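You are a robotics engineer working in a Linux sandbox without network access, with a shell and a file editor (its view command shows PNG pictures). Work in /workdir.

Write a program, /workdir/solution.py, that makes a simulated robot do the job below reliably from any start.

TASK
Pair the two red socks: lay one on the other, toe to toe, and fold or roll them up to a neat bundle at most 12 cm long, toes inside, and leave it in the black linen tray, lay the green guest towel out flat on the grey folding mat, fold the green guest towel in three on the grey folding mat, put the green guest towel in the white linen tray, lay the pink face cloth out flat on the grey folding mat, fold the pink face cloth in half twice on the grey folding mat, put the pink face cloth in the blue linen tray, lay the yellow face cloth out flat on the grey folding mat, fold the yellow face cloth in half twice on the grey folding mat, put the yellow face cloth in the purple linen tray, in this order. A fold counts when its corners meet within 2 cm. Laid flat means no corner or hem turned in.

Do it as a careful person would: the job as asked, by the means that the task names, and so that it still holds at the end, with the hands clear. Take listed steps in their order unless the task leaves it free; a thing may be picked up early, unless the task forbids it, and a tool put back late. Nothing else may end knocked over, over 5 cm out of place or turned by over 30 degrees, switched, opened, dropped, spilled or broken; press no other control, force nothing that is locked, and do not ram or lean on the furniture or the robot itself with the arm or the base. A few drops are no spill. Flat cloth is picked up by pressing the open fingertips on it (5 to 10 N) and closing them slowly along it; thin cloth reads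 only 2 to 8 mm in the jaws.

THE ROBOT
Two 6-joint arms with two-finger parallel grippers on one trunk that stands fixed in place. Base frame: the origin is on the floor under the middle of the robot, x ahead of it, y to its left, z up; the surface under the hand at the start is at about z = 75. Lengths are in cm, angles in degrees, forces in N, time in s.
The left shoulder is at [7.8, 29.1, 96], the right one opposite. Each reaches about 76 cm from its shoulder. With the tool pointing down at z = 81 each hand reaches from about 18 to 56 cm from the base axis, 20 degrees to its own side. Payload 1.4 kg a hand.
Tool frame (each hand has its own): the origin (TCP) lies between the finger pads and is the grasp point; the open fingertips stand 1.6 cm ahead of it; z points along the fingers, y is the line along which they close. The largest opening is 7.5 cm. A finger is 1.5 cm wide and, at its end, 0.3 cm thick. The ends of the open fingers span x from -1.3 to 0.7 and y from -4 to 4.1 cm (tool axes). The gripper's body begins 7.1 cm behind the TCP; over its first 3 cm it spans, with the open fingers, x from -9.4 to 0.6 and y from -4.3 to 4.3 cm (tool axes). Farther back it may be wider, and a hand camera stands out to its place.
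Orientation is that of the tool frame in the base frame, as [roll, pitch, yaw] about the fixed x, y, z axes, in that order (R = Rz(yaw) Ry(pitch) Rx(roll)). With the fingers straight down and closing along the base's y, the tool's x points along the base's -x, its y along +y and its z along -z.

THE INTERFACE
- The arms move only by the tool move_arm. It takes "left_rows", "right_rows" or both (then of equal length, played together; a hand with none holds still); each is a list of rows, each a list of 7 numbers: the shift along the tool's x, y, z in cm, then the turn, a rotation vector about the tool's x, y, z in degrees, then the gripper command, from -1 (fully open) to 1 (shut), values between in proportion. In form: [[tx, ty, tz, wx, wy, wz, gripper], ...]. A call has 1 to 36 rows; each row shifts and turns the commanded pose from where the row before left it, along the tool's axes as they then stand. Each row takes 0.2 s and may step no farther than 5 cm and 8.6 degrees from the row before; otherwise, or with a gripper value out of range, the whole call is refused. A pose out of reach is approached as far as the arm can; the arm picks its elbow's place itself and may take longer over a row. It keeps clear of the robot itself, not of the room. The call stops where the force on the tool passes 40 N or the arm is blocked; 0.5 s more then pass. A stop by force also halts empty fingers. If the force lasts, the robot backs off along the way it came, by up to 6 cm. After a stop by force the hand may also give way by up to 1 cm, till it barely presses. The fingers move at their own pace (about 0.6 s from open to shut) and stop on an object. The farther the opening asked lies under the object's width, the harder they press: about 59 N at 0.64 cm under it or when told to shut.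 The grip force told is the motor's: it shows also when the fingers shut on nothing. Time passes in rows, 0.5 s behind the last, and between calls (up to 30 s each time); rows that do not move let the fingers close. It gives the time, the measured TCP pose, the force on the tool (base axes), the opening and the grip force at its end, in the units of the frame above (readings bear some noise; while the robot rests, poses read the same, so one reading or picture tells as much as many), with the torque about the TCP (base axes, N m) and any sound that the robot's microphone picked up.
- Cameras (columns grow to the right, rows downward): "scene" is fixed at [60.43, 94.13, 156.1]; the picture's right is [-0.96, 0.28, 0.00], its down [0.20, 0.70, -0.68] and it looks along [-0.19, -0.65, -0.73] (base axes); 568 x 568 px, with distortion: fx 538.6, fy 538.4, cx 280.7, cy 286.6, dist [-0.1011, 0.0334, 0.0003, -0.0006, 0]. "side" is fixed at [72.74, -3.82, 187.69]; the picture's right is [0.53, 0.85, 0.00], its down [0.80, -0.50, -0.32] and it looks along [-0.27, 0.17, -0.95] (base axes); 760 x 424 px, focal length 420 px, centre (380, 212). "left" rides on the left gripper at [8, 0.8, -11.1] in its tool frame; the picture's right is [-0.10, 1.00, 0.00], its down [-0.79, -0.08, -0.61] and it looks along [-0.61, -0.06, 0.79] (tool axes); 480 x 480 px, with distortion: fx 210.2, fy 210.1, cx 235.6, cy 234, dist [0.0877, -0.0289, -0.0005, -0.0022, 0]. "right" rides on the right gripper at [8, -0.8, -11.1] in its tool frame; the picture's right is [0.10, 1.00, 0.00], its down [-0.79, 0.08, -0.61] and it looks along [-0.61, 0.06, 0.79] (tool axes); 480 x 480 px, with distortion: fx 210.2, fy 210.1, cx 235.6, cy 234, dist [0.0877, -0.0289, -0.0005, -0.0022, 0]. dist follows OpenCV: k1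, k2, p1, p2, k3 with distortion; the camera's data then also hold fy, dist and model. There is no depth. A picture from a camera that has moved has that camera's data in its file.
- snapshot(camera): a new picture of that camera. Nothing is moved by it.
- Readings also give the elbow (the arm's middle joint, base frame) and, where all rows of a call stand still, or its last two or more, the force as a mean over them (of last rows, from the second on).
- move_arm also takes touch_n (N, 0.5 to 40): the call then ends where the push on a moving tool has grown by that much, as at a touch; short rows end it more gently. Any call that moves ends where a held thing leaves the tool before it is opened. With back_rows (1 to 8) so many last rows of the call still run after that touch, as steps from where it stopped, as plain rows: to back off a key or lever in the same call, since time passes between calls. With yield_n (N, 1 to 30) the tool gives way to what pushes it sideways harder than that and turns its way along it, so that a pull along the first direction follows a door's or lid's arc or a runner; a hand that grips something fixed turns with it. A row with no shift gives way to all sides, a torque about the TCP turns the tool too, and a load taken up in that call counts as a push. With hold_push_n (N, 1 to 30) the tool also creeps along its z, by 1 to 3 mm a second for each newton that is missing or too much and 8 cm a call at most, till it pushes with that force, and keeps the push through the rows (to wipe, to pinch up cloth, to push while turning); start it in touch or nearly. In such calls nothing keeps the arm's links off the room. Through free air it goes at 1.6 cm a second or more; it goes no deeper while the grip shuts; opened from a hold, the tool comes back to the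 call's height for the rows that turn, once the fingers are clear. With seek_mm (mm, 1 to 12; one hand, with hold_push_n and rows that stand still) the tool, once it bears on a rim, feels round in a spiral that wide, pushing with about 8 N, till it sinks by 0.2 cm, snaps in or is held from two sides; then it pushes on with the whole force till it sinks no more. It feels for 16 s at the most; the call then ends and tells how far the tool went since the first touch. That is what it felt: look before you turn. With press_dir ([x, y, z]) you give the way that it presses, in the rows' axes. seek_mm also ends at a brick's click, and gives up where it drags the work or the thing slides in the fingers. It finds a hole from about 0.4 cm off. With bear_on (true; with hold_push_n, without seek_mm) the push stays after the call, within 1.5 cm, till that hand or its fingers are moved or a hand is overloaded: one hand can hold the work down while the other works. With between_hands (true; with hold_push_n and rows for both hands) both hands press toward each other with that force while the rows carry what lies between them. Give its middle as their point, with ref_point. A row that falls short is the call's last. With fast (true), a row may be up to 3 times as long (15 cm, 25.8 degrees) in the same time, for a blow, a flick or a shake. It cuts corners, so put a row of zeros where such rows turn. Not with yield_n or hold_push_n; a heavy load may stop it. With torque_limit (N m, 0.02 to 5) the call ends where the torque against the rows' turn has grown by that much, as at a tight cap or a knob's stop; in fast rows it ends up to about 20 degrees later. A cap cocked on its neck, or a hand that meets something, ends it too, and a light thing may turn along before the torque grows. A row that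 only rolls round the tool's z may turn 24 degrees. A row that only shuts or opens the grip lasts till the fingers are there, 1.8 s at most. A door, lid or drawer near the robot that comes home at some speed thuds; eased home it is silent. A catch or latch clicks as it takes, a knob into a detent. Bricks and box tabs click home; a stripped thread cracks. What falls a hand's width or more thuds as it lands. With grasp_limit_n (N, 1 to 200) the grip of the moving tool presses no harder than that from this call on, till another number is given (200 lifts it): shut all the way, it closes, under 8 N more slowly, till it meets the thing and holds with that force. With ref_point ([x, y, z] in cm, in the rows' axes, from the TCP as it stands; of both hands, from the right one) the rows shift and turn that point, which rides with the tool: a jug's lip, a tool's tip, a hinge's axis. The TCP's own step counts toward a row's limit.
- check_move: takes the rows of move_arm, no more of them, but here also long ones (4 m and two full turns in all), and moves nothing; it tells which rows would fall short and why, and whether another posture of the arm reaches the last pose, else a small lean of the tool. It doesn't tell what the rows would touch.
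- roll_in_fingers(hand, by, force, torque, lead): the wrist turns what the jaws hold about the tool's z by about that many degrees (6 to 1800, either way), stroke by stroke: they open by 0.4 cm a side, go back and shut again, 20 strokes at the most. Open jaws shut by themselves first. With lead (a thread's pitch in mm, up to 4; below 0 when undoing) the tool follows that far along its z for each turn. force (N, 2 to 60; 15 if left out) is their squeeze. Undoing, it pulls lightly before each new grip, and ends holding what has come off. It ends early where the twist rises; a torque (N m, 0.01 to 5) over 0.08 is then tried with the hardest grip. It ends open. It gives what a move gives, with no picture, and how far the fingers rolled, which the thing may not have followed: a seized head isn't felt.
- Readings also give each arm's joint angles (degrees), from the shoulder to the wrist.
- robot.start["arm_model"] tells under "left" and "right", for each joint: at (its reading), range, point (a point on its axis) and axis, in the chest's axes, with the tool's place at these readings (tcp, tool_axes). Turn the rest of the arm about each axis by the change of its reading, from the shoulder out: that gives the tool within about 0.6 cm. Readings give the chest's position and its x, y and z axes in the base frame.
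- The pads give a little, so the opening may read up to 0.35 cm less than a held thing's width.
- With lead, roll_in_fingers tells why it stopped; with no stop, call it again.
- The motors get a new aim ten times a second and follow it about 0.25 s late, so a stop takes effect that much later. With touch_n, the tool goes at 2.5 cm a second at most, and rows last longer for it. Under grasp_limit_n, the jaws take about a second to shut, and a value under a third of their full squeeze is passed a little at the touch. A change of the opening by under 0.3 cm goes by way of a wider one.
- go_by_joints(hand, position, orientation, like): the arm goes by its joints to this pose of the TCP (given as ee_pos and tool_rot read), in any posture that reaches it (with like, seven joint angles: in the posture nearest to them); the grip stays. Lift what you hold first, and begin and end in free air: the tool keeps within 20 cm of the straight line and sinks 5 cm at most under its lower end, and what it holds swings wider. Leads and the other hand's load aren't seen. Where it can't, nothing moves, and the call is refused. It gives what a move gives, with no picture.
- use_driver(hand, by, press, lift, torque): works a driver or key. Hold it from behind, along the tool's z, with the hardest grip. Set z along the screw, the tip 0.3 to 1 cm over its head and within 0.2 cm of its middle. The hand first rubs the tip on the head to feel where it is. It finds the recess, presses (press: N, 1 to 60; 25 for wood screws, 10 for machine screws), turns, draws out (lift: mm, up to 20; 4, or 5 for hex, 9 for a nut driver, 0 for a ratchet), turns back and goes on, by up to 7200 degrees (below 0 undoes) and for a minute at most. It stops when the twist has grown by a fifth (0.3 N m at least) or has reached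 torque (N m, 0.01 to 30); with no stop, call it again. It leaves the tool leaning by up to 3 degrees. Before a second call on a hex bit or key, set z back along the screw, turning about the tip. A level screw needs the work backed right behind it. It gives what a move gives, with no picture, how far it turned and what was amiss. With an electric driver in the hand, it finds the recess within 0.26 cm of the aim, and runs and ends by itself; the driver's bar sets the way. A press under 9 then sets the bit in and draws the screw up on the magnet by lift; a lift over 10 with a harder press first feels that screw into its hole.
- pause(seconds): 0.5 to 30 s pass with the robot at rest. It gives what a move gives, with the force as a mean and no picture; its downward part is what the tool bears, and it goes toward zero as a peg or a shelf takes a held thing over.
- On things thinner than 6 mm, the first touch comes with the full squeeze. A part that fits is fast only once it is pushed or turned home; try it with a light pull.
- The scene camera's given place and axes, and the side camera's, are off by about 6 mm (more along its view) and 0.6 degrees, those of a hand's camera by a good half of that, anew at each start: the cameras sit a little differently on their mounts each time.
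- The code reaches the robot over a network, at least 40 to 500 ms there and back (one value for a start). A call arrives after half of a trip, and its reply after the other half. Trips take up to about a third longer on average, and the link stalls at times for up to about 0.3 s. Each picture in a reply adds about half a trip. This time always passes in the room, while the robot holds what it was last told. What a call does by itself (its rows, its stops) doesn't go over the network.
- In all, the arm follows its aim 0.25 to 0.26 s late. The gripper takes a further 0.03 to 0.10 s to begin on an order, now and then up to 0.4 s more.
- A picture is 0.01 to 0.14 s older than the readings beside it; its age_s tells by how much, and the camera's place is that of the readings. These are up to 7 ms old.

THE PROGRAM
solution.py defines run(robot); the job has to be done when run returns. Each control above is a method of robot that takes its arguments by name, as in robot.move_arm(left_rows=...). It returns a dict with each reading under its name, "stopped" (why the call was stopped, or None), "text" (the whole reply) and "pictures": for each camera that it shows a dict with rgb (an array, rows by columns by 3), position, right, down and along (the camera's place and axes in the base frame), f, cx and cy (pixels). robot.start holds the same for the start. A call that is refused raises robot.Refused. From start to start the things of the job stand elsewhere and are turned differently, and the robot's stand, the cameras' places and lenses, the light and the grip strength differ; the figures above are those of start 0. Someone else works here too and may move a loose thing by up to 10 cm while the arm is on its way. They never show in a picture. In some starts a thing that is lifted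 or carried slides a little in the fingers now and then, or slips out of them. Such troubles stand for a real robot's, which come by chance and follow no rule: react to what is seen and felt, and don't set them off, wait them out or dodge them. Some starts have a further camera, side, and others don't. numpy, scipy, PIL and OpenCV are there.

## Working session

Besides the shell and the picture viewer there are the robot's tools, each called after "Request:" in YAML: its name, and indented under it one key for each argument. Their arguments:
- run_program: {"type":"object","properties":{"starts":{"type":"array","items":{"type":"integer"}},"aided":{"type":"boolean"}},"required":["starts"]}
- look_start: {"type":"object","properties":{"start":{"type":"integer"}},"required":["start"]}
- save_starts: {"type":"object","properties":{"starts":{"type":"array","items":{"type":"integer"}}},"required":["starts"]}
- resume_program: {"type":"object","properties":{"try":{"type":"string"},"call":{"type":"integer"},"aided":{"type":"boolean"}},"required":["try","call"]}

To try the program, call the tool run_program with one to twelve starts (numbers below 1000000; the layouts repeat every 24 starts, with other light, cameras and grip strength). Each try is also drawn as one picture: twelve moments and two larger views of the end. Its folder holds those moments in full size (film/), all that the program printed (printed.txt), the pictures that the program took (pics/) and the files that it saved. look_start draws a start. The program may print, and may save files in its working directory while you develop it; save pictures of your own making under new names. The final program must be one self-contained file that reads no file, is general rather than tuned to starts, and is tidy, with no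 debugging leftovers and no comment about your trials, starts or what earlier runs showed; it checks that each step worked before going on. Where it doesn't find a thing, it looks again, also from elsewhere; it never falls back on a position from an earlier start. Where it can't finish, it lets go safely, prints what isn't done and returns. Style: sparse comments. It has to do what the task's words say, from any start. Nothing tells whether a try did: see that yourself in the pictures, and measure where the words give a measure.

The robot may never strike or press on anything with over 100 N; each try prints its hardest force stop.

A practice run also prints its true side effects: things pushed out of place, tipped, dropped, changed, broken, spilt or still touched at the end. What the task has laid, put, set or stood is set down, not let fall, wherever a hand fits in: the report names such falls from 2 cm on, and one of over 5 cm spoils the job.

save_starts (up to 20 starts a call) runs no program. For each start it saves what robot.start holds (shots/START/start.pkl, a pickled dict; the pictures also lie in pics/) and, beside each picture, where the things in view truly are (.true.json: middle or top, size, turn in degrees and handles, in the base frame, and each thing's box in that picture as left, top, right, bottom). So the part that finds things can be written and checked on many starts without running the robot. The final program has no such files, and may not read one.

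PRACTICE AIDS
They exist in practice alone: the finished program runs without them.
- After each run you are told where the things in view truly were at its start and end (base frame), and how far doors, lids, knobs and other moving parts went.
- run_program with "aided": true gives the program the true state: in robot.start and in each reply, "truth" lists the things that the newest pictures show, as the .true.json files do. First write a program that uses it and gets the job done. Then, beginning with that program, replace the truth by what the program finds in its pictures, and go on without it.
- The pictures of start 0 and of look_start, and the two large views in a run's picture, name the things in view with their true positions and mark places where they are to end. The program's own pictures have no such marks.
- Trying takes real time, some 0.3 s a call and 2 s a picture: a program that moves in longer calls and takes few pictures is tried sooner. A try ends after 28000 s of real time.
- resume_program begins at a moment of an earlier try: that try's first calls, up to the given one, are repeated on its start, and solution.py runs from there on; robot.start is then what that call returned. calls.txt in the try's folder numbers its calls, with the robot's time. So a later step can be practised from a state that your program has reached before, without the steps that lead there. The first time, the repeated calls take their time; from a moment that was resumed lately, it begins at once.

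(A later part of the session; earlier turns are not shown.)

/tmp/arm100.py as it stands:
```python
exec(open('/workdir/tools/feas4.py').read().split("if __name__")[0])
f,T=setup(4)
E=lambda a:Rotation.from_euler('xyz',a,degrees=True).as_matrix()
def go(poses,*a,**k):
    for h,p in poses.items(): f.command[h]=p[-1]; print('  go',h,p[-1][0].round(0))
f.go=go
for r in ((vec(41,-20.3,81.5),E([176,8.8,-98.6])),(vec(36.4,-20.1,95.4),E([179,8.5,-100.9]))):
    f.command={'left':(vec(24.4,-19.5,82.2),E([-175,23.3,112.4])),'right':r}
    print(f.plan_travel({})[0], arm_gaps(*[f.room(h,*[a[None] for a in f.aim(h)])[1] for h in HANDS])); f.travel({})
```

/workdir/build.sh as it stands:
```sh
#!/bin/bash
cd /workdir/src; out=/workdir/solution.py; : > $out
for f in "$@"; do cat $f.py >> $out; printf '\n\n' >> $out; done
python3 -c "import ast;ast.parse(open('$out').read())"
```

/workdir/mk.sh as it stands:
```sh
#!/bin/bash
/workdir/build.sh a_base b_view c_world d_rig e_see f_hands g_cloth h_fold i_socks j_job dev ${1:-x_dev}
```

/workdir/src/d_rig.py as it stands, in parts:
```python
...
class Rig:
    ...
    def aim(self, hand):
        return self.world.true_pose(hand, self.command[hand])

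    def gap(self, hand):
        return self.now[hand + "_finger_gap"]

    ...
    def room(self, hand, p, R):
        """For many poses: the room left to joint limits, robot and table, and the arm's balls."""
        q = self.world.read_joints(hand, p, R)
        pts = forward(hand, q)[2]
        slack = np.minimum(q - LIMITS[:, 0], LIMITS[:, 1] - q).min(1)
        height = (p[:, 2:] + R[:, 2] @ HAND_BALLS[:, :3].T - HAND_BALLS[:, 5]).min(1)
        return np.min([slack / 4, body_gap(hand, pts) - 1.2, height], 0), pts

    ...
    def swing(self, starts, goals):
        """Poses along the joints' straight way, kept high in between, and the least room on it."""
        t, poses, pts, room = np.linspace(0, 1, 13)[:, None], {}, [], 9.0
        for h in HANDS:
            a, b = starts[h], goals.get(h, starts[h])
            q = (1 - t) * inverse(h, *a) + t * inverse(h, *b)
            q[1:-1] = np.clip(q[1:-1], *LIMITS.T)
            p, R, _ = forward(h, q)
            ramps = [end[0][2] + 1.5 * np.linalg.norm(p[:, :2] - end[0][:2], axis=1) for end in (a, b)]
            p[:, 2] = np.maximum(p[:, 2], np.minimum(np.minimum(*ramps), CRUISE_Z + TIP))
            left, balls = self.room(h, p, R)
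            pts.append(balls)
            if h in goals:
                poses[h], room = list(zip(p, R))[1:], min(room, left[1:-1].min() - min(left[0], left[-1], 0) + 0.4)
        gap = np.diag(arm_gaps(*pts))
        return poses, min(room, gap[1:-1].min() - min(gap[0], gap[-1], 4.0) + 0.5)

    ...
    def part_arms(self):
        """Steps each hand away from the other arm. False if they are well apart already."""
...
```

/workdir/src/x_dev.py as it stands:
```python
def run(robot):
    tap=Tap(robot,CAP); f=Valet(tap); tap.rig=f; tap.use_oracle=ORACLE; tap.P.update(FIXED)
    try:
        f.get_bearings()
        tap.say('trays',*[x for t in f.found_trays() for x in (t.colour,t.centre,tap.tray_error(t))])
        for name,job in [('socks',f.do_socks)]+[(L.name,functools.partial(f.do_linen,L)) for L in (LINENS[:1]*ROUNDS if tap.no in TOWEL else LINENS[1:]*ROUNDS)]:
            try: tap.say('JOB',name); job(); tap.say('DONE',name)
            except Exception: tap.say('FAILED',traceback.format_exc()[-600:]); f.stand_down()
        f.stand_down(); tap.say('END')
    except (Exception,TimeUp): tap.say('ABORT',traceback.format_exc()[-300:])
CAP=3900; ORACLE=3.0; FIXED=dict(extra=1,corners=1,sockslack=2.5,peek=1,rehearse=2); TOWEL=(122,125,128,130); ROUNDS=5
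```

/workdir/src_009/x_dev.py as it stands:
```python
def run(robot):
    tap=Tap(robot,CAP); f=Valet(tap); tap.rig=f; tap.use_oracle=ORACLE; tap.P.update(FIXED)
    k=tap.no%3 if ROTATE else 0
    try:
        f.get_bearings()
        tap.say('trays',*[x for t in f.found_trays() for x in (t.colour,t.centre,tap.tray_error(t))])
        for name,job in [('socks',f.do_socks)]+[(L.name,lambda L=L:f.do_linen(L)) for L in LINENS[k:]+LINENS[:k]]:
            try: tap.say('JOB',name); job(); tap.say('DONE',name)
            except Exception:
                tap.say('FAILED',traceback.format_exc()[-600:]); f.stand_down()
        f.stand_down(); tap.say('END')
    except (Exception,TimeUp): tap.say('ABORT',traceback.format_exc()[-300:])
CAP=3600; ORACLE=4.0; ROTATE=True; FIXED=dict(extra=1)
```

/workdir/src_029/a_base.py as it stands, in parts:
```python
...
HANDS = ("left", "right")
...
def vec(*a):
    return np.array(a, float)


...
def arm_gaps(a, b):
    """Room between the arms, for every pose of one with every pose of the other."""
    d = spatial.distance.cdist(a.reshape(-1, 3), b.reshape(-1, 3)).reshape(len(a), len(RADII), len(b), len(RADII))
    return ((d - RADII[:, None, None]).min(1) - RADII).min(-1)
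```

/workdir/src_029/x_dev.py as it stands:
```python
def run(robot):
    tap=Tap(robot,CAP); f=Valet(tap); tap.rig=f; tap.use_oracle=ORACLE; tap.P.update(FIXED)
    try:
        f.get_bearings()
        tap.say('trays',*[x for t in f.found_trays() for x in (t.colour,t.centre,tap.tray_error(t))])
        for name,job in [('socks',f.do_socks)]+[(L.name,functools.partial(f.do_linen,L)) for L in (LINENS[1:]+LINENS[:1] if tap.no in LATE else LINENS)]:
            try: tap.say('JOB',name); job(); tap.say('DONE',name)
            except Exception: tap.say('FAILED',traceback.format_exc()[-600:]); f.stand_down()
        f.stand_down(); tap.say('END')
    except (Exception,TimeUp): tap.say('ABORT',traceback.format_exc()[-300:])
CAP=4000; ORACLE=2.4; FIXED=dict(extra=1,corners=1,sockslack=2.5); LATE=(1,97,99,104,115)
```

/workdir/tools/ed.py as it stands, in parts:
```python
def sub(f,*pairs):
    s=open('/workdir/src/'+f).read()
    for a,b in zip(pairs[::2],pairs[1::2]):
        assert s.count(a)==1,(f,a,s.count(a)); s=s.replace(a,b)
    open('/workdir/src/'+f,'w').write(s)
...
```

```bash
cd /workdir; cat > /tmp/e4.py <<'P'
import sys; sys.path.insert(0,'/workdir/tools')
from ed import *
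sub('d_rig.py','''        return poses, min(room, gap[1:-1].min() - min(gap[0], gap[-1], 4.0) + 0.5)''','''        needed = np.minimum(np.minimum(gap[0] + 4 * t[:, 0], gap[-1] + 4 - 4 * t[:, 0]), 4.3)
        return poses, min(room, (gap - needed)[1:-1].min() + 0.5)''')
P
python3 /tmp/e4.py; ./mk.sh; export OMP_NUM_THREADS=1; cat >> /tmp/arm100.py <<'P'
f.command={'left':(vec(24.4,-19.5,82.2),E([-175,23.3,112.4])),'right':r}
print(f.part_arms(), arm_gaps(*[f.room(h,*[a[None] for a in f.aim(h)])[1] for h in HANDS]))
P
python3 /tmp/arm100.py; sed -n 60,120p tools/fake.py
```

```text
2.4633731722865764 [[2.82784784]]
  go right [ 19. -48.  97.]
  go left [19. 48. 97.]
0.4509871491170283 [[0.25490872]]
  go right [ 19. -48.  97.]
  go left [19. 48. 97.]
  go left [ 24. -13.  88.]
  go right [ 42. -26.  95.]
  go left [24. -7. 88.]
True [[11.368926]]
                gs=list(names['turn_over']['grips'].values()); a=np.mean([g.spot.point for g in gs],0)+gs[0].spot.haul; P=P+gs[0].spot.haul; u=unit(b-a); t=(P-(a+b)/2)@u; c['pts']=P-2*np.minimum(t,0)[:,None]*u
            elif 'lay_doubled' in names:
                n=names['lay_doubled']; q=G['rectangle'](n['far']-[13.3,0],np.random.uniform(-2,2),(26.6,25.2)); c['pts']=np.r_[q[[0]],q[[0,3]]-[14,0],q[[3]],fill(q)]
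            elif 'spread' in names:
                size=(25.2,39.3) if c['col']=='green' else (24.5,24.5)
                q=G['rectangle'](b+[size[0]/2-2,0],np.random.uniform(-3,3),size); c['pts']=np.r_[q,fill(q)]
            elif 'drape' in names and c['col']!='red':
                t=names['drape']['tail']; u=unit(b-t); n=G['perp'](u); q=np.array([t,(t+b)/2+8*n,b+2*u,(t+b)/2-6*n]); c['pts']=np.r_[q,fill(q)]
            elif 'turn_over' in names:
                u=unit(b-a); a=a-u*0+np.mean([g.spot.point-g.tip[:2] for g in names['turn_over']['grips'].values()],0); t=(P-(a+b)/2)@u; c['pts']=P-2*np.minimum(t,0)[:,None]*u
            else:
                th=rel[0][4]-rel[0][2] if len(rel)==1 else G['heading'](rel[0][3]-rel[1][3])-G['heading'](rel[0][1]-rel[1][1])
                gs=[names[n]['grips'] for n in('spread','lay_in','stack') if n in names]
                if gs: a=np.mean([g.spot.point for g in gs[0].values()],0)
                c['pts']=(P-a)@G['rot']([0,0,th])[:2,:2].T+b
    def render(self,camera):
        p=dict(self.start['pictures'][camera])
        if camera in self.P:
            p0=np.array(self.start[camera+'_ee_pos']); R0=Rotation.from_euler('xyz',self.start[camera+'_tool_rot'],degrees=True).as_matrix(); q,R=self.P[camera]; D=R@R0.T
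            p['position']=q+D@(p['position']-p0)
            for k in ('right','down','along'): p[k]=D@p[k]
        v=G['View'](camera,p); h,w=p['rgb'].shape[:2]
        if camera not in self.rays: self.rays[camera]=v.ideal(np.indices((w,h)).T.reshape(-1,2))
        d=self.rays[camera]@v.R.T; xy=(v.pos+d*((75.4-v.pos[2])/np.minimum(d[:,2],-1e-3))[:,None])[:,:2]
        tex=np.zeros((1200,700,3),np.uint8); tex[:]=rgb('wood'); pix=lambda x:np.round((x-[-10,-100])/0.16).astype(np.int32)
        cv2.fillPoly(tex,[pix(G['rectangle'](np.array(self.mat['top'][:2]),self.mat['yaw'],self.mat['size']))],rgb('grey'))
        for t in self.T:
            if t['name'].startswith('linen'):
                col={'sock':rgb('grey',25),'towel':rgb('grey',220),'pink':rgb('blue'),'yellow':rgb('purple',90)}[t['name'].split()[1]]
                cv2.fillPoly(tex,[pix(G['rectangle'](np.array(t['top'][:2]),t['yaw'],np.array(t['size'])+0.6))],col)
        for c in self.C:
            m=np.zeros(tex.shape[:2],np.uint8); q=np.clip(pix(c['pts']),0,[699,1199]); m[q[:,1],q[:,0]]=1
            tex[cv2.morphologyEx(m,cv2.MORPH_CLOSE,np.ones((3,3),np.uint8))>0]=rgb(c['col'],70 if c['col']=='red' else 130)
        p['rgb']=cv2.remap(tex,((xy-[-10,-100])/0.16).reshape(h,w,2).astype(np.float32),None,cv2.INTER_LINEAR)
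        return p
    def snapshot(self,camera):
        self.t+=0.4
        return {'pictures':{camera:self.render(camera)},'text':'','truth':self.truth(),'time_s':self.t}
if __name__=='__main__':
    G['View'].fingertips=lambda self,g:g; G['CYCLES']=int(os.environ.get('CYCLES',2)); G['LAST']=float(os.environ.get('LAST',0))
    t0=time.process_time(); G['run'](Fake()); L=[l[:150] for l in open('say.txt').read().split('\n') if any(w in l for w in (sys.argv[2].split(',') if len(sys.argv)>2 else ['PLAN','UPSET','DONE','FAIL','Error','END','ABORT','stack','Failed']))]; print('\n'.join(L[:60])); print('cpu',time.process_time()-t0)
```

```bash
cd /workdir; export OMP_NUM_THREADS=1; sed -i "s/in \[('socks',f.do_socks)\]+/in [('socks',f.do_socks)]*(1+(tap.no in TWICE))+/; s/ROUNDS=5/ROUNDS=5; TWICE=(121,124,126,132)/" src/x_dev.py; ./mk.sh; sed -i 's/ROUNDS=5/ROUNDS=1/; s/TOWEL=(122/TOWEL=(1,122/' solution.py; (timeout 280 python3 tools/fake.py 0 PLAN,UPSET,DONE,FAIL,Error,END,ABORT,bundle,Failed > /tmp/f0.txt 2>&1 &  timeout 280 python3 tools/fake.py 1 > /tmp/f1.txt 2>&1; wait); head -40 /tmp/f0.txt; head -30 /tmp/f1.txt; ./mk.sh
```

```text
slack right -6.0 [ 58. -15.  77.] 714.3999999999991
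slack right -17.0 [ 58. -15.  77.] 714.3999999999991
slack right -17.0 [ 58. -15.  77.] 714.3999999999991
slack right -17.0 [ 58. -15.  77.] 714.3999999999991
slack right -17.0 [ 58. -15.  77.] 714.3999999999991
[#31 63/2] bundle 1.0 left -85.95 37.0 37.0 94.91
[#44 85/3] DONE socks
[#62 124/4] PLAN half 1.27 ['right','left'] [1.0,0.0] {'tuck': 1.0,'short': 0.0}
[#80 153/5] PLAN quarter 0.18 ['right'] [0.0,-1.0] {'inset': 3.2,'wide': 0.6,'past': 0.7}
[#91 176/6] UPSET the pink face cloth lies askew
[#107 214/7] PLAN half 1.27 ['right','left'] [1.0,-0.0] {'tuck': 1.3,'short': 0.4}
[#125 244/8] PLAN quarter 0.19 ['right'] [-0.0,-1.0] {'inset': 3.2,'wide': 0.6,'past': 1.2}
[#136 267/9] UPSET the pink face cloth lies askew
[#152 305/10] PLAN half 1.15 ['right','left'] [1.0,-0.1] {'tuck': 1.0,'short': 0.0}
[#170 334/11] PLAN quarter 0.2 ['right'] [-0.1,-1.0] {'inset': 3.2,'wide': 1.1,'past': 1.2}
[#181 358/12] UPSET the pink face cloth lies askew
[#197 396/13] PLAN half 1.27 ['right','left'] [1.0,-0.0] {'tuck': 1.3,'short': 0.4}
[#215 425/14] PLAN quarter 0.18 ['right'] [0.0,-1.0] {'inset': 2.2,'wide': 0.6,'past': 1.2}
[#226 448/15] UPSET the pink face cloth lies askew
[#242 486/17] PLAN half 1.27 ['right','left'] [1.0,-0.0] {'tuck': 1.3,'short': 0.0}
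[#260 515/18] PLAN quarter 0.2 ['right'] [-0.1,-1.0] {'inset': 3.2,'wide': 0.6,'past': 1.2}
[#271 538/18] UPSET the pink face cloth lies askew
[#287 576/20] PLAN half 1.27 ['right','left'] [1.0,-0.0] {'tuck': 1.0,'short': 0.4}
[#305 605/21] PLAN quarter 0.19 ['right'] [-0.0,-1.0] {'inset': 3.2,'wide': 0.6,'past': 0.7}
[#318 631/21] PLAN rehearse 0.02 ['left'] [0.0,1.0] {'sbite': 3.8,'sdip': 13.0,'ahead': 0.3,'side': 0}
[#332 654/22] PLAN rehearse 0.03 ['left'] [0.0,1.0] {'sbite': 3.8,'sdip': 20.0,'ahead': 0.3,'side': 0}
[#348 679/22] PLAN stow 0.05 ['left'] [0.1,1.0] {'sbite': 4.8,'sdip': 20.0,'ahead': 0.3}
[#365 705/23] DONE pink face cloth
[#389 759/25] PLAN half 1.27 ['right','left'] [1.0,-0.0] {'tuck': 1.0,'short': 0.4}
[#407 788/26] PLAN quarter 0.19 ['right'] [-0.0,-1.0] {'inset': 3.2,'wide': 1.1,'past': 1.2}
[#418 811/26] UPSET the yellow face cloth lies askew
[#434 849/28] PLAN half 1.26 ['right','left'] [1.0,-0.0] {'tuck': 1.0,'short': 0.0}
[#452 878/28] PLAN quarter 0.19 ['right'] [-0.0,-1.0] {'inset': 3.2,'wide': 0.6,'past': 1.2}
[#463 901/29] UPSET the yellow face cloth lies askew
[#479 939/30] PLAN half 1.27 ['right','left'] [1.0,-0.0] {'tuck': 1.0,'short': 0.4}
[#497 969/31] PLAN quarter 0.19 ['right'] [-0.0,-1.0] {'inset': 3.2,'wide': 0.6,'past': 0.7}
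[#508 992/31] UPSET the yellow face cloth lies askew
[#524 1029/33] PLAN half 1.27 ['right','left'] [1.0,-0.0] {'tuck': 1.0,'short': 0.4}
[#542 1059/33] PLAN quarter 0.17 ['right'] [-0.0,-1.0] {'inset': 3.2,'wide': 0.6,'past': 1.2}
[#553 1082/34] UPSET the yellow face cloth lies askew
[#2 4/1] stack 0.51 [43.9,2.7] [27.9,-3.8]
[#44 83/3] DONE socks
[#68 132/6] PLAN part 3.38 ['left','right'] [0.0,-1.0] {'short': 1.9}
[#85 161/8] PLAN third 2.96 ['left','right'] [-0.0,1.0] {'short': 0.4}
[#105 195/9] PLAN rehearse 0.67 ['right'] [-1.0,-0.0] {'sbite': 3.8,'sdip': 13.0,'ahead': 0.3,'side': 0}
[#117 221/9] PLAN rehearse 0.49 ['left'] [-1.0,-0.2] {'sbite': 4.8,'sdip': 20.0,'ahead': 0.3,'side': 0}
[#131 249/10] PLAN stow 2.1 ['left'] [-1.0,-0.0] {'sbite': 3.8,'sdip': 20.0,'ahead': 0.3}
[#150 280/11] UPSET the green guest towel isn't in its tray
[#176 338/15] PLAN part 3.67 ['left','right'] [0.1,-1.0] {'short': 1.3}
[#193 366/17] PLAN third 2.73 ['left','right'] [-0.1,1.0] {'short': 0.0}
[#213 400/18] PLAN rehearse 0.54 ['right'] [-1.0,-0.1] {'sbite': 4.8,'sdip': 13.0,'ahead': 0.3,'side': 0}
[#225 425/19] PLAN rehearse 0.46 ['left'] [-1.0,-0.2] {'sbite': 4.8,'sdip': 20.0,'ahead': 0.3,'side': 0}
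[#239 453/19] PLAN stow 0.43 ['left'] [-1.0,-0.0] {'sbite': 4.8,'sdip': 13.0,'ahead': 0.3}
[#258 484/21] DONE green guest towel
[#259 489/21] END
cpu 20.568781985
```

```bash
cd /workdir; ./mk.sh; tail -4 solution.py; rm -rf src_031; cp -r src src_031; grep -n "714\.\|71[0-9]/" /tmp/dry_start0/say.txt | cut -c1-200 | head
```

```text
    except (Exception,TimeUp): tap.say('ABORT',traceback.format_exc()[-300:])
CAP=3900; ORACLE=3.0; FIXED=dict(extra=1,corners=1,sockslack=2.5,peek=1,rehearse=2); TOWEL=(122,125,128,130); ROUNDS=5; TWICE=(121,124,126,132)


237:[#368 710/24] NOTE flat None [19.6,5.1,17.1,7.8] misfit 4.0 off 19.42 err None 0.31 80.6 [[72.9,-8.3,75.6],[67.7,-13.6,75.6],[55.5,-17.0,75.6],[69.3,-1.5,75.6]]
238:[#368 710/24]    cand [(0.99,0.5),(0.81,0.5),(0.98,0.5)]
239:[#368 710/24] hold right [58.1,-15.0] 223.55 0.0
240:[#370 713/24] close right [0.1,0.0] 0.0 yaw/lean -46.45 8.06
241:[#371 714/24] down [57.0,-16.2,75.5] [0.4,0.1,1.0]
242:[#372 717/24] shut [58.4,-15.0,75.7] [0.4,0.1,1.0] 0.5 9.0
```

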